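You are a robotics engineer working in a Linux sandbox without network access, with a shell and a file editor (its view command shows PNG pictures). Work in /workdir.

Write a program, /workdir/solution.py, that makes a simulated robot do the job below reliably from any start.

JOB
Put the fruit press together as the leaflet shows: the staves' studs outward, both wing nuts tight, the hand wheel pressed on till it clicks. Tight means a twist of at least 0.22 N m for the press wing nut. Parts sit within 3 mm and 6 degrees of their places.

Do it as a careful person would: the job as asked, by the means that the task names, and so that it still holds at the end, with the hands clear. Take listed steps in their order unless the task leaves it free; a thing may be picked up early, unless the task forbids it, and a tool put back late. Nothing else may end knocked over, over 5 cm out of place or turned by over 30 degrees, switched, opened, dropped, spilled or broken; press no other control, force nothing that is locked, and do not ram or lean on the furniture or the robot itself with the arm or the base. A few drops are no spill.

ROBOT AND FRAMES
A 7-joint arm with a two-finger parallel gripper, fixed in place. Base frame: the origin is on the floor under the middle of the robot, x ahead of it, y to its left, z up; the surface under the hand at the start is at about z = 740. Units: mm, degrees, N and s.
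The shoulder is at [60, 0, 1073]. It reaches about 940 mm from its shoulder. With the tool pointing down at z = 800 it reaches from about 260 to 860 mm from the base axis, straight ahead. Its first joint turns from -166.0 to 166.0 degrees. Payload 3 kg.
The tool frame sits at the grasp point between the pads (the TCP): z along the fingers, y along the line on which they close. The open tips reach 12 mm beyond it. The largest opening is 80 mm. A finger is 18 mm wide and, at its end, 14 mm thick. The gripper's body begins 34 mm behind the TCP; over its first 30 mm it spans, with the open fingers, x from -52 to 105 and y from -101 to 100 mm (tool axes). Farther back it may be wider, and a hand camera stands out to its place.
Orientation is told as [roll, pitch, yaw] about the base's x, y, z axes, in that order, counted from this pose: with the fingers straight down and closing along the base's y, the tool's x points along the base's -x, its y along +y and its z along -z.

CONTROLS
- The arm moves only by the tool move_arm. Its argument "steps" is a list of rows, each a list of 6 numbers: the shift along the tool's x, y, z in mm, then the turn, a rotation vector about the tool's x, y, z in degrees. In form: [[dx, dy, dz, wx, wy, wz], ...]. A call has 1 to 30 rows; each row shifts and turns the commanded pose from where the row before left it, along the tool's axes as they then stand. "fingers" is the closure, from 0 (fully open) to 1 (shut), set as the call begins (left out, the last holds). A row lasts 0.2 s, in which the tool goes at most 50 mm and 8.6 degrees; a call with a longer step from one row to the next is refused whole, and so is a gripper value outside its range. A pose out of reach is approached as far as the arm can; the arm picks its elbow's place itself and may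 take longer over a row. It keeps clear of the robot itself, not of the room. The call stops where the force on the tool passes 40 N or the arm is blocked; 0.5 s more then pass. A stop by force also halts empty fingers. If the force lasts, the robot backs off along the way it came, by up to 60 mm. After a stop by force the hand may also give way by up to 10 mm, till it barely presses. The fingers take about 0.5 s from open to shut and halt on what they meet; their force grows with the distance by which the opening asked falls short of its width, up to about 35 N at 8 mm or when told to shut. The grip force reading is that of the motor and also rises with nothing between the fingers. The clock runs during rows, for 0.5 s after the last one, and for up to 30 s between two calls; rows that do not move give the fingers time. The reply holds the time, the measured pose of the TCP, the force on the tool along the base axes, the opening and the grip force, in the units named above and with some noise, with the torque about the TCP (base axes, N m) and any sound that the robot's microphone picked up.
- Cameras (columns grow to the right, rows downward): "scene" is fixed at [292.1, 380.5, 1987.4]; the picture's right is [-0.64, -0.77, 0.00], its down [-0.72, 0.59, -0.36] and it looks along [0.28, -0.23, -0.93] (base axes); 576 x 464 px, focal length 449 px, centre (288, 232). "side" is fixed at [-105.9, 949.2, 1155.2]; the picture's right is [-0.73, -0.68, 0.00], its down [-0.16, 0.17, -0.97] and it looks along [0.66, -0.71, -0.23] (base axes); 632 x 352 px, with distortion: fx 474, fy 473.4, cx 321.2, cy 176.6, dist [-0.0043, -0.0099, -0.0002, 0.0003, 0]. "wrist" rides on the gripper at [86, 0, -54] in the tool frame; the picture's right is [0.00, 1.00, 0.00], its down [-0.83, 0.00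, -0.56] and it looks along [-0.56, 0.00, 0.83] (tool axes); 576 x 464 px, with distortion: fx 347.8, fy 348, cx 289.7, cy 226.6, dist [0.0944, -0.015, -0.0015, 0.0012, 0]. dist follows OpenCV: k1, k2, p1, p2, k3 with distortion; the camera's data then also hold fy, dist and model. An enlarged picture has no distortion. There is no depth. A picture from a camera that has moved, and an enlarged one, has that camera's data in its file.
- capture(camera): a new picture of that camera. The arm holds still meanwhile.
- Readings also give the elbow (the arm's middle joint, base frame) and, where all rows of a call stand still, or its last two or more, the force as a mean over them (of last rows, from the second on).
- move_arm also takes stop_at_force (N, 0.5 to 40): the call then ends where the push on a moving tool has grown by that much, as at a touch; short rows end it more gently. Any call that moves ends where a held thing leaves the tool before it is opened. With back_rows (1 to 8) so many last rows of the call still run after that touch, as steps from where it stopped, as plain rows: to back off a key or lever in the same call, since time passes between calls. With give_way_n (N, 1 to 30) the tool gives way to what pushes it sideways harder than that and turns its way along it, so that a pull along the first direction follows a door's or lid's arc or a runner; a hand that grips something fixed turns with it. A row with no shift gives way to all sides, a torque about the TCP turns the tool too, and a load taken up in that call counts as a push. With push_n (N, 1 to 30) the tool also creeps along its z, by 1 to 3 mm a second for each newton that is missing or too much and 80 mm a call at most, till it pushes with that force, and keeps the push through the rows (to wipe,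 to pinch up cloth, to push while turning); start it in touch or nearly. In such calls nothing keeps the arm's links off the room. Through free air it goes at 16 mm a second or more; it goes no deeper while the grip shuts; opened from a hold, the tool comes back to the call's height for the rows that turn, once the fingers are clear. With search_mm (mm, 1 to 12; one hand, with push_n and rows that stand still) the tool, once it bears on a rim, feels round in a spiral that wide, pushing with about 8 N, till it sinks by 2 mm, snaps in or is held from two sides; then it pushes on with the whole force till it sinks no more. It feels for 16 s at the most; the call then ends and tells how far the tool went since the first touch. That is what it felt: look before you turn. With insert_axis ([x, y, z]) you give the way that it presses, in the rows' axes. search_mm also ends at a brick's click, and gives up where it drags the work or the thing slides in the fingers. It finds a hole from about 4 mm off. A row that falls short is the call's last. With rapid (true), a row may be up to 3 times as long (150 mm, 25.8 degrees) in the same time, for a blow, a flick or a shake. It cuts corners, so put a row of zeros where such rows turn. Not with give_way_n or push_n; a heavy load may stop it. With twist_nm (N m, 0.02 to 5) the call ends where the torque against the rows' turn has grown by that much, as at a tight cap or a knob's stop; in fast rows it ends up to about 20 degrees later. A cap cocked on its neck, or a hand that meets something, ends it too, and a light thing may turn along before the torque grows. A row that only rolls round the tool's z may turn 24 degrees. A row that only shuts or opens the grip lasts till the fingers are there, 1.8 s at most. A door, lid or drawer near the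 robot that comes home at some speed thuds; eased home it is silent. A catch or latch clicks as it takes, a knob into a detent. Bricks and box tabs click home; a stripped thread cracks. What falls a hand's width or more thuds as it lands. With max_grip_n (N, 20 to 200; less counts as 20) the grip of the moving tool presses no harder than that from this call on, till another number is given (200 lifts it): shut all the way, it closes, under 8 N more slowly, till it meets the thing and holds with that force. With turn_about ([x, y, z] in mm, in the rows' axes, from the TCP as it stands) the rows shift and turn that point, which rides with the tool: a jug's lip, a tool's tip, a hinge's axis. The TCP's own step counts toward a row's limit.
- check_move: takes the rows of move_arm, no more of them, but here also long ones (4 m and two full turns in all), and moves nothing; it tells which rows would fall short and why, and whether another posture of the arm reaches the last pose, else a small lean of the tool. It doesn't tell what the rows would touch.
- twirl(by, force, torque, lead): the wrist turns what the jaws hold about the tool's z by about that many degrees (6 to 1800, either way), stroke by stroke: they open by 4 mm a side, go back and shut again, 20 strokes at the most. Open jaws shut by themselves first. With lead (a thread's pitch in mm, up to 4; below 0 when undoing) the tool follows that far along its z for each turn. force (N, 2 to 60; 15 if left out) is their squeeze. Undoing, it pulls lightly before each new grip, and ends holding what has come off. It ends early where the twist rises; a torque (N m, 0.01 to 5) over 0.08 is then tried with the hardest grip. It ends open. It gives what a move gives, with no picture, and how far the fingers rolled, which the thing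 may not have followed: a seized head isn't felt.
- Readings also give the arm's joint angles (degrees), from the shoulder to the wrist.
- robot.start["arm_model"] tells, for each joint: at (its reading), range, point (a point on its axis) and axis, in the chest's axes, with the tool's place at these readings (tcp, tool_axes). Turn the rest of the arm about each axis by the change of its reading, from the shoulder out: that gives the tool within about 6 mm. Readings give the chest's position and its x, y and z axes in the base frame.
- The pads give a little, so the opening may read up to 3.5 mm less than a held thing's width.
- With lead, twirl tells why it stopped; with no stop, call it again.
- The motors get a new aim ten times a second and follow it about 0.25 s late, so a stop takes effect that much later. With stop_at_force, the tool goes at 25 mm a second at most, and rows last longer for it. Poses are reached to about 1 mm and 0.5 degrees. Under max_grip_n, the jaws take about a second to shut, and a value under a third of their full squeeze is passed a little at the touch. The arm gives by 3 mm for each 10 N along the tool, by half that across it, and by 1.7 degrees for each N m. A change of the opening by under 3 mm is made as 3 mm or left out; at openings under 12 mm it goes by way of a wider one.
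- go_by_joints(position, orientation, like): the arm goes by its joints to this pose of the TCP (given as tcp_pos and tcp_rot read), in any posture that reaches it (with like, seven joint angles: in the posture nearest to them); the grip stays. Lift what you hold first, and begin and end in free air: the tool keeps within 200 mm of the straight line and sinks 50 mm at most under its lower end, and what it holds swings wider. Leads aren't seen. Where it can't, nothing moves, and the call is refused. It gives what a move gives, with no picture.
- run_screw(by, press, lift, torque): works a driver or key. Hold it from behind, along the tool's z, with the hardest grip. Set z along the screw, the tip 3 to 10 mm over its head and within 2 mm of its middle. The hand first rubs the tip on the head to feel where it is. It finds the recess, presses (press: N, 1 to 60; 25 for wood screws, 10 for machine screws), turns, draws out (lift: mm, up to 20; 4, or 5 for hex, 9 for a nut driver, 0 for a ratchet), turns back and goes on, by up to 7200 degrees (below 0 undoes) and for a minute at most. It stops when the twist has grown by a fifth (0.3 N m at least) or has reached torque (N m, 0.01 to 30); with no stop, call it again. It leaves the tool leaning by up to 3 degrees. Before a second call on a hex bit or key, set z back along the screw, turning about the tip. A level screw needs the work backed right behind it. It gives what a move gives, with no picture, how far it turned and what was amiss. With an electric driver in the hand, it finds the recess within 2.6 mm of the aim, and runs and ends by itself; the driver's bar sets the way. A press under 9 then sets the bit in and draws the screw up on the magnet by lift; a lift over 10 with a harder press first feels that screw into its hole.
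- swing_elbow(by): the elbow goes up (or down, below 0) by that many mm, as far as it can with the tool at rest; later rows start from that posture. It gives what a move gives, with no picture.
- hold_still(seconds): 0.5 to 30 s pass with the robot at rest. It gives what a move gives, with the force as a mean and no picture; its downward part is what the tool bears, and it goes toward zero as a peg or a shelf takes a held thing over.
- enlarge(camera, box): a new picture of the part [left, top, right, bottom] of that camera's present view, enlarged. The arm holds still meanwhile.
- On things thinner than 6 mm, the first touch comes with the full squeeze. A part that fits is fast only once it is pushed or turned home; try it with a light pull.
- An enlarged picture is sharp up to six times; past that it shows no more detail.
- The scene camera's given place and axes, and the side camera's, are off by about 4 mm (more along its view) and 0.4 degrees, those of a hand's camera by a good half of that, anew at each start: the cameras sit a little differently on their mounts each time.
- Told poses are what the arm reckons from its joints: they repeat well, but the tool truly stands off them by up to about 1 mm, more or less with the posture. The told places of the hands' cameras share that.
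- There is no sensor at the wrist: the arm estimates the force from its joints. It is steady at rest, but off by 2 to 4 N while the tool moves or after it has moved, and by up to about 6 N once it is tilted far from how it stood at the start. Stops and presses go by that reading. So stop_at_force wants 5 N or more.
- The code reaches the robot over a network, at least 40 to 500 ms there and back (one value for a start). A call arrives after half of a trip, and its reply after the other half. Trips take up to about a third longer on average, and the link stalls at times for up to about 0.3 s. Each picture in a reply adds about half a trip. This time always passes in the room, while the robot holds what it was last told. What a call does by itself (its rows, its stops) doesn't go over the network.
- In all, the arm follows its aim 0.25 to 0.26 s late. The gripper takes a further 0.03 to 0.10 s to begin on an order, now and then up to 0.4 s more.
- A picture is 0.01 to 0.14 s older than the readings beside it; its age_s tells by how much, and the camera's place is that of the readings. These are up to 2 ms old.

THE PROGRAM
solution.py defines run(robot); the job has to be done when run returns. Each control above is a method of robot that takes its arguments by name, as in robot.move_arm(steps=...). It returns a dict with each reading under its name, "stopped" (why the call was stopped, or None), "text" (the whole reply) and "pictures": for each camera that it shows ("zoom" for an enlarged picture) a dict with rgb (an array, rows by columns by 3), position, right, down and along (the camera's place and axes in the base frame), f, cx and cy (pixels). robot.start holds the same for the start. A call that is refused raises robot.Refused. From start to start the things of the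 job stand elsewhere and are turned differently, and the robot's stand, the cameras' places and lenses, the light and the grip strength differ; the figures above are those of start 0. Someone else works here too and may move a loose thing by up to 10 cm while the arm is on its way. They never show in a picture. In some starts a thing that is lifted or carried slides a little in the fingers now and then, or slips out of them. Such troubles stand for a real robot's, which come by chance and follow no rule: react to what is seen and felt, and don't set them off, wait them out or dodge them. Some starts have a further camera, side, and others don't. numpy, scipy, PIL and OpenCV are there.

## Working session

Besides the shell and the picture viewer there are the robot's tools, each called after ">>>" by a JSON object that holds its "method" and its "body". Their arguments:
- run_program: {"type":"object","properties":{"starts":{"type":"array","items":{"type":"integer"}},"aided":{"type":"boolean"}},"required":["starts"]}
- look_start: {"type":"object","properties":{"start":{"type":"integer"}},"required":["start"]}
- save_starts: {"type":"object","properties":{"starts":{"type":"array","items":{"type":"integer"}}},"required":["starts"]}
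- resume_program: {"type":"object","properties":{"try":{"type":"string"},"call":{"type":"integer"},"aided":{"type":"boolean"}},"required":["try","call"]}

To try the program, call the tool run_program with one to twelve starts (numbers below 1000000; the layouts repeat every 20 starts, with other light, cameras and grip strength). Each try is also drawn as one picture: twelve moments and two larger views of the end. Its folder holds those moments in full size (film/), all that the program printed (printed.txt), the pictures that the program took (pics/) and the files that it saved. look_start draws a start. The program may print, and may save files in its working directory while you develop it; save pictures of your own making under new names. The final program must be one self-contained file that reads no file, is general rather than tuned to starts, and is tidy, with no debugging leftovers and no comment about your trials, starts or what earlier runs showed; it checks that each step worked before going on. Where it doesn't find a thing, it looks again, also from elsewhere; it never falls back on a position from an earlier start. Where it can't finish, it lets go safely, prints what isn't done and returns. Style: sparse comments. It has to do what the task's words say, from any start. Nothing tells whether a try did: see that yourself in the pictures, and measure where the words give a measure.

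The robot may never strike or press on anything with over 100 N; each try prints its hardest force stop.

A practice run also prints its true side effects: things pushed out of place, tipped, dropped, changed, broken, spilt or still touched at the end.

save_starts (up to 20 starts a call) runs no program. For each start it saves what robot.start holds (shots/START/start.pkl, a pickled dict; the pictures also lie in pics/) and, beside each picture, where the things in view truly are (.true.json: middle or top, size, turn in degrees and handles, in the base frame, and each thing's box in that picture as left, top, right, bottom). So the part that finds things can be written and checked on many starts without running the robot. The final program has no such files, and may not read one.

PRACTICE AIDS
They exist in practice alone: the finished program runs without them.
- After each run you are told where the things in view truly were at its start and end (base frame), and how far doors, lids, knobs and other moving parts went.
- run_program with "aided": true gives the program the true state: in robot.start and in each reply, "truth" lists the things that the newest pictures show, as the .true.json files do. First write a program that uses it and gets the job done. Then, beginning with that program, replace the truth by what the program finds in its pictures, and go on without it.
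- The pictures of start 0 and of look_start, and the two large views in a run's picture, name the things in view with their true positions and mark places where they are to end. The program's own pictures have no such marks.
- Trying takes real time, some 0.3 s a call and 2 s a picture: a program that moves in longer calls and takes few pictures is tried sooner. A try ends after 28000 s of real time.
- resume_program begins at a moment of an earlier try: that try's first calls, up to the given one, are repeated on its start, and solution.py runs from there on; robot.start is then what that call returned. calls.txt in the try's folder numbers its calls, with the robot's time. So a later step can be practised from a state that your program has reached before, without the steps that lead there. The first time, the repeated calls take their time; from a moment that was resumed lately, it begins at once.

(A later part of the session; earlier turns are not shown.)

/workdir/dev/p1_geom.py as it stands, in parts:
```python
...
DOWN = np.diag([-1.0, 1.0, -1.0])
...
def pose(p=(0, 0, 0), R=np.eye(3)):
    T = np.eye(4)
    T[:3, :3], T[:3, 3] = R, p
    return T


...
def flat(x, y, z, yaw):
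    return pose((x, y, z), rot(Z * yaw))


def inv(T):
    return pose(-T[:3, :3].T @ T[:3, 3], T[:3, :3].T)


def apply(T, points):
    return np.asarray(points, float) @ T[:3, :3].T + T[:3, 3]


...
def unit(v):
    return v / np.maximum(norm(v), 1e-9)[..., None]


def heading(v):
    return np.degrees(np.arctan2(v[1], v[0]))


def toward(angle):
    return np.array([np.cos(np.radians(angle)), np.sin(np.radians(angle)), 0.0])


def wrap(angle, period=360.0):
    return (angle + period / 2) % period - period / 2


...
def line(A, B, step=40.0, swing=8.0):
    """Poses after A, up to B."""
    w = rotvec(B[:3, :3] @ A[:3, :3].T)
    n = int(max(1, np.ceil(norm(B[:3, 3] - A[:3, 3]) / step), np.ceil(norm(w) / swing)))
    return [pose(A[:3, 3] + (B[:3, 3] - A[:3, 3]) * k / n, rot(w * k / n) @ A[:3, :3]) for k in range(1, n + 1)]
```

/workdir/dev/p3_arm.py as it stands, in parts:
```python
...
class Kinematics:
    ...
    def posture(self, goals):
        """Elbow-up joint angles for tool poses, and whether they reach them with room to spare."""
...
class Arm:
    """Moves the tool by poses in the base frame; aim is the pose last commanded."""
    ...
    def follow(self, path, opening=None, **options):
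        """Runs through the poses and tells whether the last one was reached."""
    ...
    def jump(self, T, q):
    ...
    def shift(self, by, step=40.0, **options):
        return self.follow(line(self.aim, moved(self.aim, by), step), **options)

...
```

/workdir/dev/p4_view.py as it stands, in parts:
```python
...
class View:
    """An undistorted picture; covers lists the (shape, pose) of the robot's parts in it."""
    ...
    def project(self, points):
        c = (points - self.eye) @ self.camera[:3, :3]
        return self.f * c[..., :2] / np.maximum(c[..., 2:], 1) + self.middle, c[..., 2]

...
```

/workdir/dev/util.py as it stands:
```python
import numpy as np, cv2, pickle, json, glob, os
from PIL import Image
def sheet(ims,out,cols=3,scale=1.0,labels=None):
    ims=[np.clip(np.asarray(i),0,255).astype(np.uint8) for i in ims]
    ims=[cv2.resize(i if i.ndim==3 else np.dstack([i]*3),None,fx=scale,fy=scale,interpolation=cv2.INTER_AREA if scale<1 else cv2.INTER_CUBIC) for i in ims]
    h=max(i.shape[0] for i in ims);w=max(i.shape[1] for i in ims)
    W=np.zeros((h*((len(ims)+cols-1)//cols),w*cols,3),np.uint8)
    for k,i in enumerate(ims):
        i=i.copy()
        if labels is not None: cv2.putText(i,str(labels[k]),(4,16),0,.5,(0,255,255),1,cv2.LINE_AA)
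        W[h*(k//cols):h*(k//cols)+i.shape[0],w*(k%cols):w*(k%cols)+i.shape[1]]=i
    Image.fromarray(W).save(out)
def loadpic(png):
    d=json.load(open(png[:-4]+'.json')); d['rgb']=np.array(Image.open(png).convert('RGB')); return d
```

>>> {"method": "run_program", "body": {"starts": [0]}}

```text
start 0: the program ran to its end; ended at 167 s after 74 calls; force stops 1, the hardest at 40 N; side effects: none; picture: runs/007_start0/film.png
truly, at the start (base frame, mm): stave ring middle [495.0, -81.0, 751.0], turned 162.0 degrees; basket stave middle [549.0, 504.0, 750.0], turned 173.0 degrees; basket stave middle [685.0, 609.0, 746.0], turned -154.0 degrees; basket stave middle [585.0, 426.0, 770.0], turned 102.0 degrees; basket stave middle [527.0, 342.0, 749.0], turned -59.0 degrees; basket stave middle [679.0, 274.0, 798.0], turned 30.0 degrees; basket stave middle [824.0, 187.0, 750.0], turned -58.0 degrees; basket stave middle [504.0, 122.0, 746.0], turned 173.0 degrees; basket stave middle [428.0, 316.0, 746.0], turned -25.0 degrees; basket hoop middle [774.0, -138.0, 749.0], turned 165.0 degrees; press yoke middle [812.0, 383.0, 789.0], turned -91.0 degrees; post sleeve middle [715.0, 435.0, 810.0], turned -90.0 degrees; post sleeve middle [715.0, 335.0, 810.0], turned -90.0 degrees; press wing nut middle [572.0, -377.0, 749.0], turned 149.0 degrees; press wing nut middle [537.0, -300.0, 749.0], turned 32.0 degrees; hand wheel middle [805.0, -337.0, 755.0], turned 32.0 degrees
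truly, at the end (base frame, mm): stave ring middle [495.0, -81.0, 751.0], turned 162.0 degrees; basket stave middle [549.0, 504.0, 750.0], turned 173.0 degrees; basket stave middle [685.0, 609.0, 746.0], turned -154.0 degrees; basket stave middle [585.0, 426.0, 770.0], turned 102.0 degrees; basket stave middle [527.0, 342.0, 749.0], turned -59.0 degrees; basket stave middle [679.0, 274.0, 798.0], turned 30.0 degrees; basket stave middle [824.0, 187.0, 750.0], turned -58.0 degrees; basket stave middle [504.0, 122.0, 746.0], turned 173.0 degrees; basket stave middle [428.0, 316.0, 746.0], turned -25.0 degrees; basket hoop middle [774.0, -138.0, 749.0], turned 165.0 degrees; press yoke middle [812.0, 383.0, 789.0], turned -91.0 degrees; post sleeve middle [715.0, 435.0, 810.0], turned -90.0 degrees; post sleeve middle [715.0, 335.0, 810.0], turned -90.0 degrees; press wing nut middle [572.0, -377.0, 749.0], turned 149.0 degrees; press wing nut middle [537.0, -300.0, 749.0], turned 32.0 degrees; hand wheel middle [805.0, -337.0, 755.0], turned 32.0 degrees
```

```bash
cd /workdir; cat runs/007_start0/log.txt
```

```text
jump True [ True] dt 2.2 real 2.7 dq 23.0 qerr [-0.3 -0.1  0.2 -0.   0.1  0.1 -0.1] perr [-0.4 -0.2  0.2] [0. 0. 0.]
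jump True [ True] dt 1.2 real 1.8 dq 9.0 qerr [ 0.4  0.  -0.4 -0.1 -0.2  0.2 -0.2] perr [-0.2 -1.   0. ] [-0.   0.1  0.2]
jump True [ True] dt 5.7 real 8.0 dq 171.0 qerr [-1.1  0.   0.9 -0.   0.4 -0.  -0.2] perr [ 0.1 -0.6 -0.1] [-0.  -0.1 -0.2]
jump True [ True] dt 7.4 real 12.8 dq 274.0 qerr [-8.1 -0.   7.9 -0.1  0.4  0.  -0.4] perr [0.2 0.  0. ] [-0.2 -0.1  0.1]
jump True [ True] dt 6.1 real 10.3 dq 223.0 qerr [ 1.8 -0.1 -2.2  0.2  0.6 -0.1 -0.4] perr [ 0.  -0.5  0.2] [-0.2 -0.1 -0. ]
jump True [ True] dt 4.0 real 7.3 dq 130.0 qerr [-0.1  0.1  0.2  0.1  0.1 -0.3  0.2] perr [-0.2  0.2 -0.1] [ 0.1 -0.2 -0.2]
jump True [ True] dt 4.9 real 7.8 dq 170.0 qerr [ 3.7  0.1 -3.3 -0.1 -0.4  0.   0.7] perr [ 0.2  0.7 -0.4] [-0.2  0.  -0.1]
clock: 31.5
tcp_pos: [450.2, 0.7, 1099.6]
tcp_rot: [6.0, -29.5, 168.3]
force: [-1.6, 0.8, -0.6]
wrist_torque: [-0.06, -0.01, 0.2]
opening: 79.9
gripper_force: 0.0
joint angles: [3.7, -9.0, -3.3, 122.1, -0.4, 96.9, -169.3]
elbow: [91.9, -3.0, 1398.0]
chest position: [0.1, -0.0, 1073.1]
chest axes: [[1.0, 0.0, 0.0], [0.0, 1.0, 0.0], [0.0, 0.0, 1.0]]
jump True [ True] dt 4.9 real 8.3 dq 168.0 qerr [ 0.1  0.   0.  -0.1 -0.2 -0.  -0. ] perr [ 0.  -0.1 -0.5] [-0.1 -0.   0.1]
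-1 0 45 post in tool [-55.   -0.2 -45.7] False [-3.6  1.5 -2.7]
-1 0 64 post in tool [-54.9   0.2 -63.3] False [-1.7  0.5 -2.1]
-1 0 100 post in tool [-55.2  -0.5 -99.8] False [-4.6  2.  -0.5]
-1 0 125 post in tool [ -55.3    0.8 -125.7] False [-2.2  0.3 -2.6]
-1 -30 64 post in tool [-21.5 -30.1 -63.3] False [-2.3  2.1 -2.2]
-1 -60 64 post in tool [-21.8 -59.7 -64.1] False [-1.9  2.7 -0.7]
-1 -90 64 post in tool [-23.9 -90.1 -63.4] False [-4.6  0.2 -3.3]
-1 30 64 post in tool [-21.   29.5 -64.3] False [-4.6  2.6 -2.4]
-1 60 64 post in tool [-21.   60.1 -64.7] False [-1.8  1.  -1.7]
-1 90 64 post in tool [-21.   89.5 -64.1] False [-3.6  1.9 -0.9]
-1 60 100 post in tool [-22.3  60.6 -99.6] False [-1.8  1.2 -2.2]
-1 -60 100 post in tool [-31.9 -60.3 -99.9] False [-4.   2.4 -1.2]
jump True [ True] dt 5.4 real 8.5 dq 186.0 qerr [ 0.2 -0.1 -0.1  0.  -0.1  0.1  0.2] perr [-0.4  0.6  0.1] [-0.1  0.  -0.1]
1 0 45 post in tool [ 21.5   0.  -44.2] False [-0.9  0.4 -2.3]
1 0 64 post in tool [109.    0.3 -64.9] False [-5.7  2.  -2.3]
1 0 100 post in tool [112.1  -0.8 -99.6] False [-2.8  1.7 -2.6]
1 25 64 post in tool [ 21.5  25.5 -64.7] False [-2.1  1.  -2. ]
1 -25 64 post in tool [ 22.6 -25.  -64.1] False [-2.6  1.  -1.4]
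1 45 64 post in tool [ 21.6  44.6 -64.4] False [-0.7  0.1 -1.9]
1 -45 64 post in tool [ 21.9 -44.2 -63.6] False [-2.   2.1 -1.6]
1 25 100 post in tool [  29.6   25.2 -100.3] False [-2.4  0.1 -2.4]
1 45 100 post in tool [ 26.6  44.5 -99.3] False [-2.   1.8 -1.1]
clock: 166.4
tcp_pos: [564.2, 32.8, 1048.0]
tcp_rot: [0.0, -0.1, -179.9]
force: [-1.3, 0.9, -3.2]
wrist_torque: [-0.05, -0.11, -0.02]
opening: 0.0
gripper_force: 0.1
joint angles: [-11.0, -5.9, 14.4, 128.7, 1.7, 57.1, -177.6]
elbow: [109.9, 11.3, 1396.0]
joints allow a turn about the tool's z of: [300.0, -30.0]
chest position: [0.2, -0.0, 1073.1]
chest axes: [[1.0, 0.0, -0.0001], [0.0, 1.0, 0.0], [0.0001, 0.0, 1.0]]
stops so far: 1, the hardest at 40 N
```

```bash
cd /workdir; grep -n -i -E "stop|force" runs/007_start0/calls.txt | head -5; cat > dev/t_collect.py <<'EOF'
import time, pickle
def run(robot):
    a=Arm(robot); out=open('log.txt','w'); w0=time.time()
    def P(*x): print('%.0f %.1f'%(time.time()-w0,a.reply['clock']),*x,file=out,flush=True)
    np.set_printoptions(precision=1,suppress=True,linewidth=150)
    tr=robot.start['truth']; tr=tr['things'] if isinstance(tr,dict) else tr
    sl=[t for t in tr if t['name']=='post sleeve']; mid=np.mean([t['centre'] for t in sl],0)
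    yaw=-45 if abs(wrap(sl[0]['yaw']+90,180))>20 else 0
    F=flat(mid[0],mid[1],740,yaw)@pose((-26,-285,0))
    w=robot.start['pictures']['wrist']
    M=inv(a.pose)@pose(w['position'],Rotation.from_matrix(np.column_stack([w[k] for k in('right','down','along')])).as_matrix())
    def cam(eye,target,spin):
        z=unit(target-eye); x=unit(np.cross(toward(spin),z)); return pose(eye,np.column_stack([x,np.cross(z,x),z]))@inv(M)
    shots=[]; zooms=[]
    st=[t for t in tr if t['name']=='basket stave']; nu=[t for t in tr if 'nut' in t['name']]
    stations=[(-290,y,0) for y in (-360,-120,120,360)]+[(10,y,180) for y in (400,130,-130,-400)]
    for n,(x,y,spin) in enumerate(stations):
        eye=apply(F,(x,y,490)); target=apply(F,(-130 if spin==0 else 20,y*1.05,0))
        for k in range(20):
            e=eye+(a.kin.shoulder-eye)*[1,1,0]*k*.03
            T=cam(e,target,heading(e-a.kin.shoulder)+spin); q,ok=a.kin.posture([T])
            if ok[0]: break
        r=a.jump(T,q[0]); P('jump',k,r,T[:3,3],a.q)
        d=robot.capture(camera='wrist'); p=d['pictures']['wrist']; shots.append((a.pose,p)); P('pic')
        v=View(p)
        if spin:
          for i,t in enumerate(st):
            c=apply(inv(F),t['centre'])
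            if n-4 in np.argsort([abs(c[1]-yy) for yy in (400,130,-130,-400)])[:2]:
                uv,dep=v.project(np.array(t['centre'])); h=v.f*75/dep
                box=[uv[0]-h*1.24,uv[1]-h,uv[0]+h*1.24,uv[1]+h]
                if box[0]>0 and box[1]>0 and box[2]<576 and box[3]<464:
                    d=robot.enlarge(camera='wrist',box=[int(b) for b in box]); zooms.append((i,a.pose,box,d['pictures']['zoom'])); P('zoom')
    pickle.dump(dict(start=robot.start,truth=tr,F=F,shots=shots,zooms=zooms),open('data.pkl','wb'))
    if abs(robot.start['tcp_pos'][1]+162.3)<1:
        post=np.array([689,-11.5,948.3]); R=DOWN
        T=pose((600,-11.5,1100),R); a.jump(T,a.kin.posture([T])[0][0])
        for s,dirn,dist in (((-40,0,-20),Z,35),((-48,0,-20),Z,35),((-40,45,-60),Y,-40),((-40,-45,-60),Y,40),((-40,45,-100),Y,-40),((-40,-45,-100),Y,40),((50,0,-30),Z,50),((75,0,-30),Z,50),((98,0,-25),Z,50),((80,40,-80),Y,-35),((45,40,-100),Y,-35)):
            S=pose(post-R@np.array(s),R)
            up=lambda T:pose((T[0,3],T[1,3],post[2]+20),R)
            a.follow(line(a.aim,up(a.aim))+line(up(a.aim),up(S))+line(up(S),S),opening=0)
            r=a.shift(-dirn*dist,stop_at_force=6); P(s,apply(inv(a.pose),post),r,a.reply['stopped'])
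            a.follow(line(a.aim,S))
        a.shift(Z*150)
EOF
cat dev/p1_geom.py dev/p3_arm.py dev/p4_view.py dev/t_collect.py > solution.py
```

```text
(no output)
```

>>> {"method": "run_program", "body": {"starts": [0,2,5,8,9,10,11,13,14,16,18,19], "aided": true}}

```text
start 0: the program ran to its end; ended at 96 s after 64 calls; force stops 0; side effects: none; picture: runs/008_start0/film.png
truly, at the start (base frame, mm): stave ring middle [495.0, -81.0, 751.0], turned 162.0 degrees; basket stave middle [549.0, 504.0, 750.0], turned 173.0 degrees; basket stave middle [685.0, 609.0, 746.0], turned -154.0 degrees; basket stave middle [585.0, 426.0, 770.0], turned 102.0 degrees; basket stave middle [527.0, 342.0, 749.0], turned -59.0 degrees; basket stave middle [679.0, 274.0, 798.0], turned 30.0 degrees; basket stave middle [824.0, 187.0, 750.0], turned -58.0 degrees; basket stave middle [504.0, 122.0, 746.0], turned 173.0 degrees; basket stave middle [428.0, 316.0, 746.0], turned -25.0 degrees; basket hoop middle [774.0, -138.0, 749.0], turned 165.0 degrees; press yoke middle [812.0, 383.0, 789.0], turned -91.0 degrees; post sleeve middle [715.0, 435.0, 810.0], turned -90.0 degrees; post sleeve middle [715.0, 335.0, 810.0], turned -90.0 degrees; press wing nut middle [572.0, -377.0, 749.0], turned 149.0 degrees; press wing nut middle [537.0, -300.0, 749.0], turned 32.0 degrees; hand wheel middle [805.0, -337.0, 755.0], turned 32.0 degrees
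truly, at the end (base frame, mm): stave ring middle [495.0, -81.0, 751.0], turned 162.0 degrees; basket stave middle [549.0, 504.0, 750.0], turned 173.0 degrees; basket stave middle [685.0, 609.0, 746.0], turned -154.0 degrees; basket stave middle [585.0, 426.0, 770.0], turned 102.0 degrees; basket stave middle [527.0, 342.0, 749.0], turned -59.0 degrees; basket stave middle [679.0, 274.0, 798.0], turned 30.0 degrees; basket stave middle [824.0, 187.0, 750.0], turned -58.0 degrees; basket stave middle [504.0, 122.0, 746.0], turned 173.0 degrees; basket stave middle [428.0, 316.0, 746.0], turned -25.0 degrees; basket hoop middle [774.0, -138.0, 749.0], turned 165.0 degrees; press yoke middle [812.0, 383.0, 789.0], turned -91.0 degrees; post sleeve middle [715.0, 435.0, 810.0], turned -90.0 degrees; post sleeve middle [715.0, 335.0, 810.0], turned -90.0 degrees; press wing nut middle [572.0, -377.0, 749.0], turned 149.0 degrees; press wing nut middle [537.0, -300.0, 749.0], turned 32.0 degrees; hand wheel middle [805.0, -337.0, 755.0], turned 32.0 degrees

start 2: the program ran to its end; ended at 24 s after 29 calls; force stops 0; side effects: none; picture: runs/008_start2/film.png
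truly, at the start (base frame, mm): stave ring middle [453.0, -140.0, 751.0], turned -15.0 degrees; basket stave middle [564.0, 488.0, 746.0], turned 52.0 degrees; basket stave middle [500.0, 342.0, 746.0], turned 85.0 degrees; basket stave middle [465.0, 223.0, 746.0], turned -92.0 degrees; basket stave middle [546.0, -6.0, 790.0], turned 170.0 degrees; basket stave middle [550.0, 199.0, 754.0], turned -6.0 degrees; basket stave middle [914.0, 124.0, 746.0], turned -154.0 degrees; basket stave middle [699.0, 189.0, 754.0], turned 26.0 degrees; basket stave middle [500.0, 93.0, 746.0], turned -68.0 degrees; basket hoop middle [750.0, -275.0, 749.0], turned -177.0 degrees; press yoke middle [812.0, 270.0, 789.0], turned -87.0 degrees; post sleeve middle [715.0, 335.0, 810.0], turned -90.0 degrees; post sleeve middle [715.0, 235.0, 810.0], turned -90.0 degrees; press wing nut middle [573.0, -360.0, 749.0], turned -138.0 degrees; press wing nut middle [475.0, -326.0, 749.0], turned 115.0 degrees; hand wheel middle [748.0, -464.0, 755.0], turned -1.0 degrees
truly, at the end (base frame, mm): stave ring middle [453.0, -140.0, 751.0], turned -15.0 degrees; basket stave middle [564.0, 488.0, 746.0], turned 52.0 degrees; basket stave middle [500.0, 342.0, 746.0], turned 85.0 degrees; basket stave middle [465.0, 223.0, 746.0], turned -92.0 degrees; basket stave middle [546.0, -6.0, 790.0], turned 170.0 degrees; basket stave middle [550.0, 199.0, 754.0], turned -6.0 degrees; basket stave middle [914.0, 124.0, 746.0], turned -154.0 degrees; basket stave middle [699.0, 189.0, 754.0], turned 26.0 degrees; basket stave middle [500.0, 93.0, 746.0], turned -68.0 degrees; basket hoop middle [750.0, -275.0, 749.0], turned -177.0 degrees; press yoke middle [812.0, 270.0, 789.0], turned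 -87.0 degrees; post sleeve middle [715.0, 335.0, 810.0], turned -90.0 degrees; post sleeve middle [715.0, 235.0, 810.0], turned -90.0 degrees; press wing nut middle [573.0, -360.0, 749.0], turned -138.0 degrees; press wing nut middle [475.0, -326.0, 749.0], turned 115.0 degrees; hand wheel middle [748.0, -464.0, 755.0], turned -1.0 degrees

start 5: the program ran to its end; ended at 26 s after 29 calls; force stops 0; side effects: none; picture: runs/008_start5/film.png
truly, at the start (base frame, mm): stave ring middle [396.0, -82.0, 751.0], turned 81.0 degrees; basket stave middle [733.0, 363.0, 748.0], turned 10.0 degrees; basket stave middle [425.0, 120.0, 746.0], turned 59.0 degrees; basket stave middle [854.0, 91.0, 746.0], turned 14.0 degrees; basket stave middle [555.0, 194.0, 747.0], turned -7.0 degrees; basket stave middle [507.0, 472.0, 756.0], turned 118.0 degrees; basket stave middle [628.0, 211.0, 761.0], turned 175.0 degrees; basket stave middle [706.0, 523.0, 750.0], turned 163.0 degrees; basket stave middle [542.0, 544.0, 749.0], turned 158.0 degrees; basket hoop middle [778.0, -134.0, 749.0], turned -90.0 degrees; press yoke middle [825.0, 370.0, 789.0], turned -90.0 degrees; post sleeve middle [690.0, 461.0, 810.0], turned -92.0 degrees; post sleeve middle [687.0, 361.0, 810.0], turned -92.0 degrees; press wing nut middle [535.0, -301.0, 749.0], turned -73.0 degrees; press wing nut middle [535.0, 20.0, 749.0], turned 54.0 degrees; hand wheel middle [754.0, -412.0, 755.0], turned 168.0 degrees
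truly, at the end (base frame, mm): stave ring middle [396.0, -82.0, 751.0], turned 81.0 degrees; basket stave middle [733.0, 363.0, 748.0], turned 10.0 degrees; basket stave middle [425.0, 120.0, 746.0], turned 59.0 degrees; basket stave middle [854.0, 91.0, 746.0], turned 14.0 degrees; basket stave middle [555.0, 194.0, 747.0], turned -7.0 degrees; basket stave middle [507.0, 472.0, 756.0], turned 118.0 degrees; basket stave middle [628.0, 211.0, 761.0], turned 175.0 degrees; basket stave middle [706.0, 523.0, 750.0], turned 163.0 degrees; basket stave middle [542.0, 544.0, 749.0], turned 158.0 degrees; basket hoop middle [778.0, -134.0, 749.0], turned -90.0 degrees; press yoke middle [825.0, 370.0, 789.0], turned -90.0 degrees; post sleeve middle [690.0, 461.0, 810.0], turned -92.0 degrees; post sleeve middle [687.0, 361.0, 810.0], turned -92.0 degrees; press wing nut middle [535.0, -301.0, 749.0], turned -73.0 degrees; press wing nut middle [535.0, 20.0, 749.0], turned 54.0 degrees; hand wheel middle [754.0, -412.0, 755.0], turned 168.0 degrees

start 8: the program ran to its end; ended at 21 s after 31 calls; force stops 0; side effects: none; picture: runs/008_start8/film.png
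truly, at the start (base frame, mm): stave ring middle [557.0, -235.0, 751.0], turned 60.0 degrees; basket stave middle [462.0, 253.0, 749.0], turned -63.0 degrees; basket stave middle [771.0, 209.0, 746.0], turned -175.0 degrees; basket stave middle [528.0, 107.0, 746.0], turned -29.0 degrees; basket stave middle [602.0, 278.0, 775.0], turned -104.0 degrees; basket stave middle [742.0, 373.0, 759.0], turned -25.0 degrees; basket stave middle [726.0, 388.0, 747.0], turned -97.0 degrees; basket stave middle [839.0, 225.0, 746.0], turned 91.0 degrees; basket stave middle [586.0, 356.0, 798.0], turned 78.0 degrees; basket hoop middle [782.0, -244.0, 749.0], turned 97.0 degrees; press yoke middle [956.0, 121.0, 789.0], turned -173.0 degrees; post sleeve middle [667.0, 360.0, 810.0], turned -94.0 degrees; post sleeve middle [660.0, 260.0, 810.0], turned -94.0 degrees; press wing nut middle [825.0, -399.0, 749.0], turned -69.0 degrees; press wing nut middle [752.0, -373.0, 749.0], turned 67.0 degrees; hand wheel middle [571.0, -412.0, 755.0], turned -120.0 degrees
truly, at the end (base frame, mm): stave ring middle [557.0, -235.0, 751.0], turned 60.0 degrees; basket stave middle [462.0, 253.0, 749.0], turned -63.0 degrees; basket stave middle [771.0, 209.0, 746.0], turned -175.0 degrees; basket stave middle [528.0, 107.0, 746.0], turned -29.0 degrees; basket stave middle [602.0, 278.0, 775.0], turned -104.0 degrees; basket stave middle [742.0, 373.0, 759.0], turned -25.0 degrees; basket stave middle [726.0, 388.0, 747.0], turned -97.0 degrees; basket stave middle [839.0, 225.0, 746.0], turned 91.0 degrees; basket stave middle [586.0, 356.0, 798.0], turned 78.0 degrees; basket hoop middle [782.0, -244.0, 749.0], turned 97.0 degrees; press yoke middle [956.0, 121.0, 789.0], turned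 -173.0 degrees; post sleeve middle [667.0, 360.0, 810.0], turned -94.0 degrees; post sleeve middle [660.0, 260.0, 810.0], turned -94.0 degrees; press wing nut middle [825.0, -399.0, 749.0], turned -69.0 degrees; press wing nut middle [752.0, -373.0, 749.0], turned 67.0 degrees; hand wheel middle [571.0, -412.0, 755.0], turned -120.0 degrees

start 9: the program ran to its end; ended at 26 s after 28 calls; force stops 0; side effects: none; picture: runs/008_start9/film.png
truly, at the start (base frame, mm): stave ring middle [506.0, 92.0, 751.0], turned 95.0 degrees; basket stave middle [552.0, 469.0, 755.0], turned -4.0 degrees; basket stave middle [727.0, 309.0, 748.0], turned 96.0 degrees; basket stave middle [449.0, 234.0, 746.0], turned 180.0 degrees; basket stave middle [552.0, 412.0, 765.0], turned -19.0 degrees; basket stave middle [385.0, 466.0, 746.0], turned -28.0 degrees; basket stave middle [534.0, 305.0, 747.0], turned 50.0 degrees; basket stave middle [688.0, 609.0, 746.0], turned -73.0 degrees; basket stave middle [874.0, 222.0, 746.0], turned 102.0 degrees; basket hoop middle [780.0, -122.0, 749.0], turned -1.0 degrees; press yoke middle [825.0, 420.0, 789.0], turned -90.0 degrees; post sleeve middle [715.0, 485.0, 810.0], turned -90.0 degrees; post sleeve middle [715.0, 385.0, 810.0], turned -90.0 degrees; press wing nut middle [627.0, -223.0, 749.0], turned 179.0 degrees; press wing nut middle [644.0, -294.0, 749.0], turned -52.0 degrees; hand wheel middle [590.0, -77.0, 755.0], turned -134.0 degrees
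truly, at the end (base frame, mm): stave ring middle [506.0, 92.0, 751.0], turned 95.0 degrees; basket stave middle [552.0, 469.0, 755.0], turned -4.0 degrees; basket stave middle [727.0, 309.0, 748.0], turned 96.0 degrees; basket stave middle [449.0, 234.0, 746.0], turned 180.0 degrees; basket stave middle [552.0, 412.0, 765.0], turned -19.0 degrees; basket stave middle [385.0, 466.0, 746.0], turned -28.0 degrees; basket stave middle [534.0, 305.0, 747.0], turned 50.0 degrees; basket stave middle [688.0, 609.0, 746.0], turned -73.0 degrees; basket stave middle [874.0, 222.0, 746.0], turned 102.0 degrees; basket hoop middle [780.0, -122.0, 749.0], turned -1.0 degrees; press yoke middle [825.0, 420.0, 789.0], turned -90.0 degrees; post sleeve middle [715.0, 485.0, 810.0], turned -90.0 degrees; post sleeve middle [715.0, 385.0, 810.0], turned -90.0 degrees; press wing nut middle [627.0, -223.0, 749.0], turned 179.0 degrees; press wing nut middle [644.0, -294.0, 749.0], turned -52.0 degrees; hand wheel middle [590.0, -77.0, 755.0], turned -134.0 degrees

start 10: the program ran to its end; ended at 23 s after 24 calls; force stops 0; side effects: none; picture: runs/008_start10/film.png
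truly, at the start (base frame, mm): stave ring middle [625.0, -71.0, 751.0], turned -3.0 degrees; basket stave middle [534.0, 391.0, 752.0], turned 161.0 degrees; basket stave middle [706.0, 371.0, 753.0], turned -48.0 degrees; basket stave middle [477.0, 235.0, 746.0], turned 95.0 degrees; basket stave middle [585.0, 695.0, 746.0], turned -135.0 degrees; basket stave middle [432.0, 568.0, 746.0], turned 167.0 degrees; basket stave middle [674.0, 653.0, 790.0], turned -141.0 degrees; basket stave middle [424.0, 325.0, 746.0], turned 174.0 degrees; basket stave middle [456.0, 159.0, 746.0], turned -93.0 degrees; basket hoop middle [837.0, -92.0, 749.0], turned 0.0 degrees; press yoke middle [825.0, 497.0, 789.0], turned -90.0 degrees; post sleeve middle [715.0, 535.0, 810.0], turned -90.0 degrees; post sleeve middle [715.0, 435.0, 810.0], turned -90.0 degrees; press wing nut middle [438.0, -13.0, 749.0], turned 53.0 degrees; press wing nut middle [399.0, 92.0, 749.0], turned 31.0 degrees; hand wheel middle [768.0, -283.0, 755.0], turned 136.0 degrees
truly, at the end (base frame, mm): stave ring middle [625.0, -71.0, 751.0], turned -3.0 degrees; basket stave middle [534.0, 391.0, 752.0], turned 161.0 degrees; basket stave middle [706.0, 371.0, 753.0], turned -48.0 degrees; basket stave middle [477.0, 235.0, 746.0], turned 95.0 degrees; basket stave middle [585.0, 695.0, 746.0], turned -135.0 degrees; basket stave middle [432.0, 568.0, 746.0], turned 167.0 degrees; basket stave middle [674.0, 653.0, 790.0], turned -141.0 degrees; basket stave middle [424.0, 325.0, 746.0], turned 174.0 degrees; basket stave middle [456.0, 159.0, 746.0], turned -93.0 degrees; basket hoop middle [837.0, -92.0, 749.0], turned 0.0 degrees; press yoke middle [825.0, 497.0, 789.0], turned -90.0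 degrees; post sleeve middle [715.0, 535.0, 810.0], turned -90.0 degrees; post sleeve middle [715.0, 435.0, 810.0], turned -90.0 degrees; press wing nut middle [438.0, -13.0, 749.0], turned 53.0 degrees; press wing nut middle [399.0, 92.0, 749.0], turned 31.0 degrees; hand wheel middle [768.0, -283.0, 755.0], turned 136.0 degrees

start 11: the program ran to its end; ended at 24 s after 29 calls; force stops 0; side effects: none; picture: runs/008_start11/film.png
truly, at the start (base frame, mm): stave ring middle [547.0, -272.0, 751.0], turned -80.0 degrees; basket stave middle [650.0, 208.0, 759.0], turned -85.0 degrees; basket stave middle [836.0, 252.0, 746.0], turned -7.0 degrees; basket stave middle [686.0, 558.0, 746.0], turned 90.0 degrees; basket stave middle [821.0, 132.0, 746.0], turned -157.0 degrees; basket stave middle [500.0, 293.0, 758.0], turned 125.0 degrees; basket stave middle [474.0, 356.0, 746.0], turned 75.0 degrees; basket stave middle [707.0, 430.0, 753.0], turned -36.0 degrees; basket stave middle [565.0, -14.0, 751.0], turned -61.0 degrees; basket hoop middle [778.0, -200.0, 749.0], turned 4.0 degrees; press yoke middle [811.0, 445.0, 789.0], turned -90.0 degrees; post sleeve middle [715.0, 385.0, 810.0], turned -90.0 degrees; post sleeve middle [715.0, 285.0, 810.0], turned -90.0 degrees; press wing nut middle [594.0, -422.0, 749.0], turned -4.0 degrees; press wing nut middle [498.0, -93.0, 749.0], turned -89.0 degrees; hand wheel middle [767.0, -389.0, 755.0], turned 139.0 degrees
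truly, at the end (base frame, mm): stave ring middle [547.0, -272.0, 751.0], turned -80.0 degrees; basket stave middle [650.0, 208.0, 759.0], turned -85.0 degrees; basket stave middle [836.0, 252.0, 746.0], turned -7.0 degrees; basket stave middle [686.0, 558.0, 746.0], turned 90.0 degrees; basket stave middle [821.0, 132.0, 746.0], turned -157.0 degrees; basket stave middle [500.0, 293.0, 758.0], turned 125.0 degrees; basket stave middle [474.0, 356.0, 746.0], turned 75.0 degrees; basket stave middle [707.0, 430.0, 753.0], turned -36.0 degrees; basket stave middle [565.0, -14.0, 751.0], turned -61.0 degrees; basket hoop middle [778.0, -200.0, 749.0], turned 4.0 degrees; press yoke middle [811.0, 445.0, 789.0], turned -90.0 degrees; post sleeve middle [715.0, 385.0, 810.0], turned -90.0 degrees; post sleeve middle [715.0, 285.0, 810.0], turned -90.0 degrees; press wing nut middle [594.0, -422.0, 749.0], turned -4.0 degrees; press wing nut middle [498.0, -93.0, 749.0], turned -89.0 degrees; hand wheel middle [767.0, -389.0, 755.0], turned 139.0 degrees

start 13: the program ran to its end; ended at 23 s after 29 calls; force stops 0; side effects: none; picture: runs/008_start13/film.png
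truly, at the start (base frame, mm): stave ring middle [258.0, -378.0, 751.0], turned 48.0 degrees; basket stave middle [684.0, -77.0, 750.0], turned 153.0 degrees; basket stave middle [626.0, -107.0, 751.0], turned 11.0 degrees; basket stave middle [449.0, -198.0, 746.0], turned -162.0 degrees; basket stave middle [800.0, -244.0, 753.0], turned -66.0 degrees; basket stave middle [641.0, -290.0, 754.0], turned 52.0 degrees; basket stave middle [934.0, -110.0, 746.0], turned -24.0 degrees; basket stave middle [748.0, -516.0, 746.0], turned -165.0 degrees; basket stave middle [642.0, -563.0, 746.0], turned -12.0 degrees; basket hoop middle [480.0, -638.0, 749.0], turned -149.0 degrees; press yoke middle [845.0, -322.0, 789.0], turned -135.0 degrees; post sleeve middle [813.0, -198.0, 810.0], turned -135.0 degrees; post sleeve middle [742.0, -269.0, 810.0], turned -135.0 degrees; press wing nut middle [113.0, -518.0, 749.0], turned -41.0 degrees; press wing nut middle [160.0, -751.0, 749.0], turned -8.0 degrees; hand wheel middle [249.0, -639.0, 755.0], turned -123.0 degrees
truly, at the end (base frame, mm): stave ring middle [258.0, -378.0, 751.0], turned 48.0 degrees; basket stave middle [684.0, -77.0, 750.0], turned 153.0 degrees; basket stave middle [626.0, -107.0, 751.0], turned 11.0 degrees; basket stave middle [449.0, -198.0, 746.0], turned -162.0 degrees; basket stave middle [800.0, -244.0, 753.0], turned -66.0 degrees; basket stave middle [641.0, -290.0, 754.0], turned 52.0 degrees; basket stave middle [934.0, -110.0, 746.0], turned -24.0 degrees; basket stave middle [748.0, -516.0, 746.0], turned -165.0 degrees; basket stave middle [642.0, -563.0, 746.0], turned -12.0 degrees; basket hoop middle [480.0, -638.0, 749.0], turned -149.0 degrees; press yoke middle [845.0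, -322.0, 789.0], turned -135.0 degrees; post sleeve middle [813.0, -198.0, 810.0], turned -135.0 degrees; post sleeve middle [742.0, -269.0, 810.0], turned -135.0 degrees; press wing nut middle [113.0, -518.0, 749.0], turned -41.0 degrees; press wing nut middle [160.0, -751.0, 749.0], turned -8.0 degrees; hand wheel middle [249.0, -639.0, 755.0], turned -123.0 degrees

start 14: the program ran to its end; ended at 23 s after 28 calls; force stops 0; side effects: none; picture: runs/008_start14/film.png
truly, at the start (base frame, mm): stave ring middle [376.0, -140.0, 751.0], turned -18.0 degrees; basket stave middle [432.0, 309.0, 746.0], turned 57.0 degrees; basket stave middle [681.0, 278.0, 766.0], turned -21.0 degrees; basket stave middle [473.0, 452.0, 746.0], turned -66.0 degrees; basket stave middle [532.0, -20.0, 746.0], turned 4.0 degrees; basket stave middle [816.0, 437.0, 746.0], turned 31.0 degrees; basket stave middle [610.0, 439.0, 799.0], turned 0.0 degrees; basket stave middle [441.0, 73.0, 746.0], turned -14.0 degrees; basket stave middle [530.0, 110.0, 746.0], turned 151.0 degrees; basket hoop middle [768.0, -144.0, 749.0], turned 149.0 degrees; press yoke middle [896.0, 170.0, 789.0], turned -105.0 degrees; post sleeve middle [715.0, 435.0, 810.0], turned -90.0 degrees; post sleeve middle [715.0, 335.0, 810.0], turned -90.0 degrees; press wing nut middle [620.0, -156.0, 749.0], turned -116.0 degrees; press wing nut middle [467.0, -286.0, 749.0], turned 5.0 degrees; hand wheel middle [702.0, -383.0, 755.0], turned 86.0 degrees
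truly, at the end (base frame, mm): stave ring middle [376.0, -140.0, 751.0], turned -18.0 degrees; basket stave middle [432.0, 309.0, 746.0], turned 57.0 degrees; basket stave middle [681.0, 278.0, 766.0], turned -21.0 degrees; basket stave middle [473.0, 452.0, 746.0], turned -66.0 degrees; basket stave middle [532.0, -20.0, 746.0], turned 4.0 degrees; basket stave middle [816.0, 437.0, 746.0], turned 31.0 degrees; basket stave middle [610.0, 439.0, 799.0], turned 0.0 degrees; basket stave middle [441.0, 73.0, 746.0], turned -14.0 degrees; basket stave middle [530.0, 110.0, 746.0], turned 151.0 degrees; basket hoop middle [768.0, -144.0, 749.0], turned 149.0 degrees; press yoke middle [896.0, 170.0, 789.0], turned -105.0 degrees; post sleeve middle [715.0, 435.0, 810.0], turned -90.0 degrees; post sleeve middle [715.0, 335.0, 810.0], turned -90.0 degrees; press wing nut middle [620.0, -156.0, 749.0], turned -116.0 degrees; press wing nut middle [467.0, -286.0, 749.0], turned 5.0 degrees; hand wheel middle [702.0, -383.0, 755.0], turned 86.0 degrees

start 16: the program ran to its end; ended at 32 s after 28 calls; force stops 0; side effects: none; picture: runs/008_start16/film.png
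truly, at the start (base frame, mm): stave ring middle [472.0, -19.0, 751.0], turned -56.0 degrees; basket stave middle [453.0, 340.0, 746.0], turned -94.0 degrees; basket stave middle [520.0, 268.0, 747.0], turned 155.0 degrees; basket stave middle [857.0, 42.0, 746.0], turned 135.0 degrees; basket stave middle [549.0, 119.0, 790.0], turned 25.0 degrees; basket stave middle [558.0, 269.0, 765.0], turned -29.0 degrees; basket stave middle [681.0, 453.0, 746.0], turned 110.0 degrees; basket stave middle [383.0, 144.0, 746.0], turned -176.0 degrees; basket stave middle [832.0, 123.0, 746.0], turned -13.0 degrees; basket hoop middle [721.0, -249.0, 749.0], turned 174.0 degrees; press yoke middle [817.0, 292.0, 789.0], turned -90.0 degrees; post sleeve middle [715.0, 335.0, 810.0], turned -90.0 degrees; post sleeve middle [715.0, 235.0, 810.0], turned -90.0 degrees; press wing nut middle [755.0, -537.0, 749.0], turned 45.0 degrees; press wing nut middle [588.0, -218.0, 749.0], turned -166.0 degrees; hand wheel middle [760.0, -421.0, 755.0], turned -78.0 degrees
truly, at the end (base frame, mm): stave ring middle [472.0, -19.0, 751.0], turned -56.0 degrees; basket stave middle [453.0, 340.0, 746.0], turned -94.0 degrees; basket stave middle [520.0, 268.0, 747.0], turned 155.0 degrees; basket stave middle [857.0, 42.0, 746.0], turned 135.0 degrees; basket stave middle [549.0, 119.0, 790.0], turned 25.0 degrees; basket stave middle [558.0, 269.0, 765.0], turned -29.0 degrees; basket stave middle [681.0, 453.0, 746.0], turned 110.0 degrees; basket stave middle [383.0, 144.0, 746.0], turned -176.0 degrees; basket stave middle [832.0, 123.0, 746.0], turned -13.0 degrees; basket hoop middle [721.0, -249.0, 749.0], turned 174.0 degrees; press yoke middle [817.0, 292.0, 789.0], turned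 -90.0 degrees; post sleeve middle [715.0, 335.0, 810.0], turned -90.0 degrees; post sleeve middle [715.0, 235.0, 810.0], turned -90.0 degrees; press wing nut middle [755.0, -537.0, 749.0], turned 45.0 degrees; press wing nut middle [588.0, -218.0, 749.0], turned -166.0 degrees; hand wheel middle [760.0, -421.0, 755.0], turned -78.0 degrees

start 18: the program ran to its end; ended at 23 s after 31 calls; force stops 0; side effects: none; picture: runs/008_start18/film.png
truly, at the start (base frame, mm): stave ring middle [478.0, -342.0, 751.0], turned -4.0 degrees; basket stave middle [706.0, 102.0, 752.0], turned -106.0 degrees; basket stave middle [755.0, 256.0, 751.0], turned -19.0 degrees; basket stave middle [620.0, 60.0, 746.0], turned 99.0 degrees; basket stave middle [466.0, -85.0, 746.0], turned 159.0 degrees; basket stave middle [567.0, -45.0, 751.0], turned -122.0 degrees; basket stave middle [930.0, 19.0, 746.0], turned -94.0 degrees; basket stave middle [499.0, 206.0, 746.0], turned 9.0 degrees; basket stave middle [437.0, 128.0, 746.0], turned -2.0 degrees; basket hoop middle [746.0, -333.0, 749.0], turned -78.0 degrees; press yoke middle [825.0, 170.0, 789.0], turned -90.0 degrees; post sleeve middle [698.0, 278.0, 810.0], turned -90.0 degrees; post sleeve middle [698.0, 178.0, 810.0], turned -90.0 degrees; press wing nut middle [784.0, -461.0, 749.0], turned 15.0 degrees; press wing nut middle [482.0, -569.0, 749.0], turned -73.0 degrees; hand wheel middle [724.0, -566.0, 755.0], turned 153.0 degrees
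truly, at the end (base frame, mm): stave ring middle [478.0, -342.0, 751.0], turned -4.0 degrees; basket stave middle [706.0, 102.0, 752.0], turned -106.0 degrees; basket stave middle [755.0, 256.0, 751.0], turned -19.0 degrees; basket stave middle [620.0, 60.0, 746.0], turned 99.0 degrees; basket stave middle [466.0, -85.0, 746.0], turned 159.0 degrees; basket stave middle [567.0, -45.0, 751.0], turned -122.0 degrees; basket stave middle [930.0, 19.0, 746.0], turned -94.0 degrees; basket stave middle [499.0, 206.0, 746.0], turned 9.0 degrees; basket stave middle [437.0, 128.0, 746.0], turned -2.0 degrees; basket hoop middle [746.0, -333.0, 749.0], turned -78.0 degrees; press yoke middle [825.0, 170.0, 789.0], turned -90.0 degrees; post sleeve middle [698.0, 278.0, 810.0], turned -90.0 degrees; post sleeve middle [698.0, 178.0, 810.0], turned -90.0 degrees; press wing nut middle [784.0, -461.0, 749.0], turned 15.0 degrees; press wing nut middle [482.0, -569.0, 749.0], turned -73.0 degrees; hand wheel middle [724.0, -566.0, 755.0], turned 153.0 degrees

start 19: the program ran to its end; ended at 23 s after 30 calls; force stops 0; side effects: none; picture: runs/008_start19/film.png
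truly, at the start (base frame, mm): stave ring middle [456.0, 44.0, 751.0], turned 55.0 degrees; basket stave middle [546.0, 355.0, 749.0], turned 50.0 degrees; basket stave middle [500.0, 289.0, 746.0], turned 86.0 degrees; basket stave middle [584.0, 688.0, 746.0], turned -104.0 degrees; basket stave middle [547.0, 209.0, 746.0], turned 150.0 degrees; basket stave middle [678.0, 354.0, 748.0], turned 90.0 degrees; basket stave middle [623.0, 488.0, 798.0], turned -103.0 degrees; basket stave middle [894.0, 253.0, 746.0], turned 4.0 degrees; basket stave middle [525.0, 559.0, 751.0], turned 90.0 degrees; basket hoop middle [711.0, -53.0, 749.0], turned 4.0 degrees; press yoke middle [825.0, 470.0, 789.0], turned -90.0 degrees; post sleeve middle [715.0, 535.0, 810.0], turned -90.0 degrees; post sleeve middle [715.0, 435.0, 810.0], turned -90.0 degrees; press wing nut middle [845.0, -92.0, 749.0], turned -74.0 degrees; press wing nut middle [398.0, -197.0, 749.0], turned 116.0 degrees; hand wheel middle [687.0, -308.0, 755.0], turned 77.0 degrees
truly, at the end (base frame, mm): stave ring middle [456.0, 44.0, 751.0], turned 55.0 degrees; basket stave middle [546.0, 355.0, 749.0], turned 50.0 degrees; basket stave middle [500.0, 289.0, 746.0], turned 86.0 degrees; basket stave middle [584.0, 688.0, 746.0], turned -104.0 degrees; basket stave middle [547.0, 209.0, 746.0], turned 150.0 degrees; basket stave middle [678.0, 354.0, 748.0], turned 90.0 degrees; basket stave middle [623.0, 488.0, 798.0], turned -103.0 degrees; basket stave middle [894.0, 253.0, 746.0], turned 4.0 degrees; basket stave middle [525.0, 559.0, 751.0], turned 90.0 degrees; basket hoop middle [711.0, -53.0, 749.0], turned 4.0 degrees; press yoke middle [825.0, 470.0, 789.0], turned -90.0 degrees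; post sleeve middle [715.0, 535.0, 810.0], turned -90.0 degrees; post sleeve middle [715.0, 435.0, 810.0], turned -90.0 degrees; press wing nut middle [845.0, -92.0, 749.0], turned -74.0 degrees; press wing nut middle [398.0, -197.0, 749.0], turned 116.0 degrees; hand wheel middle [687.0, -308.0, 755.0], turned 77.0 degrees
```

```bash
cd /workdir; tail -11 runs/008_start0/log.txt; for s in 0 2 5 8 9 10 11 13 14 16 18 19; do echo $s $(stat -c '%w %y' runs/008_start$s/log.txt | awk '{print substr($2,1,8),substr($5,1,8)}') $(grep -E "pic|zoom" runs/008_start$s/log.txt | tail -1); done; grep jump runs/008_start10/log.txt; python3 -c "
import sys; sys.path.insert(0,'dev')
from util import *
d=pickle.load(open('runs/008_start10/data.pkl','rb'))
sheet([p['rgb'] for T,p in d['shots']],'/tmp/a.png',4,.75)
z=d['zooms'][0]; print(z[2],{k:v for k,v in z[3].items() if k!='rgb'},z[3]['rgb'].shape, d['shots'][4][1]['along'])
"
```

```text
124 37.5 (-40, 0, -20) [-39.7   0.  -44.1] False stopped in row 1: the force on the tool changed by as much as was asked; the commanded pose now lies on the row's line, as far along as the tool got
134 42.1 (-48, 0, -20) [-47.8  -0.5 -44.4] False stopped in row 1: the force on the tool changed by as much as was asked; the commanded pose now lies on the row's line, as far along as the tool got
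145 47.0 (-40, 45, -60) [-40.8  20.8 -59.6] False stopped in row 1: the force on the tool changed by as much as was asked; the commanded pose now lies on the row's line, as far along as the tool got
156 52.4 (-40, -45, -60) [-40.  -19.2 -60.8] False stopped in row 1: the force on the tool changed by as much as was asked; the commanded pose now lies on the row's line, as far along as the tool got
167 58.0 (-40, 45, -100) [-39.9  20.7 -99.9] False stopped in row 1: the force on the tool changed by as much as was asked; the commanded pose now lies on the row's line, as far along as the tool got
179 63.7 (-40, -45, -100) [ -40.2  -19.7 -100.2] False stopped in row 1: the force on the tool changed by as much as was asked; the commanded pose now lies on the row's line, as far along as the tool got
191 70.2 (50, 0, -30) [ 50.1   1.1 -79. ] True None
201 75.6 (75, 0, -30) [ 75.5   1.4 -60.8] False stopped in row 2: the force on the tool changed by as much as was asked; the commanded pose now lies on the row's line, as far along as the tool got
211 80.4 (98, 0, -25) [ 97.8  -1.4 -48.5] False stopped in row 2: the force on the tool changed by as much as was asked; the commanded pose now lies on the row's line, as far along as the tool got
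220 85.6 (80, 40, -80) [ 80.1  16.6 -80.8] False stopped in row 1: the force on the tool changed by as much as was asked; the commanded pose now lies on the row's line, as far along as the tool got
229 91.9 (45, 40, -100) [ 44.7   9.9 -99.4] False stopped in row 1: the force on the tool changed by as much as was asked; the commanded pose now lies on the row's line, as far along as the tool got
0 16:56:28 17:00:18 101 27.1 pic
2 16:57:15 16:58:47 91 23.4 pic
5 16:56:27 16:58:06 98 25.8 pic
8 16:58:15 16:59:33 78 20.9 pic
9 16:58:08 16:59:30 82 25.2 pic
10 16:58:16 16:59:27 72 22.3 pic
11 16:57:21 16:58:56 95 23.3 pic
13 16:56:23 16:57:51 87 22.7 pic
14 16:57:21 16:58:50 90 22.5 pic
16 16:58:24 16:59:50 86 31.5 pic
18 16:56:30 16:58:14 104 23.1 pic
19 16:57:10 16:58:49 99 23.2 pic
7 2.0 jump 0 True [ 460.9 -180.3 1151.5] [-26.5 -10.3  -0.3 116.    5.5  91.6  -3.1]
14 4.2 jump 0 True [ 463.9   88.  1151.7] [ 14.  -15.    0.5 120.7  -4.3  91.5   2.6]
20 6.8 jump 0 True [ 454.4  348.  1149. ] [ 43.9   7.9   1.8  94.9 -10.6  98.9   5.1]
29 9.9 jump 3 True [ 419.2  554.6 1153.7] [ 59.6  37.1   3.7  50.9 -15.7 109.8   3.3]
40 15.1 jump 0 True [ 672.7  577.8 1133.9] [  41.4   37.     2.6   69.2   -1.4   37.3 -179. ]
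54 18.6 jump 0 True [ 666.6  313.8 1134.6] [  27.4    6.7    0.   114.2   -0.2   23.2 -179.4]
62 20.3 jump 0 True [ 662.7   64.8 1134.8] [   6.    -6.     0.1  129.6   -1.4   20.9 -179.2]
70 22.3 jump 0 True [ 664.3 -192.2 1134.4] [  -5.8   -1.5  -11.9  124.5   -5.    21.1 -176.6]
[np.float64(351.8198120085884), np.float64(298.48167838632145), np.float64(489.7193047492327), np.float64(409.69094672555065)] {'position': array([ 701.,  601., 1231.]), 'right': array([ 0.6826, -0.7306, -0.0129]), 'down': array([-0.7305, -0.6818, -0.0407]), 'along': array([ 0.0209,  0.0372, -0.9991]), 'f': 1475.3, 'cx': -248.0, 'cy': -294.0, 'age_s': 0.031} (461, 576, 3) [ 0.0211  0.0372 -0.9991]
```

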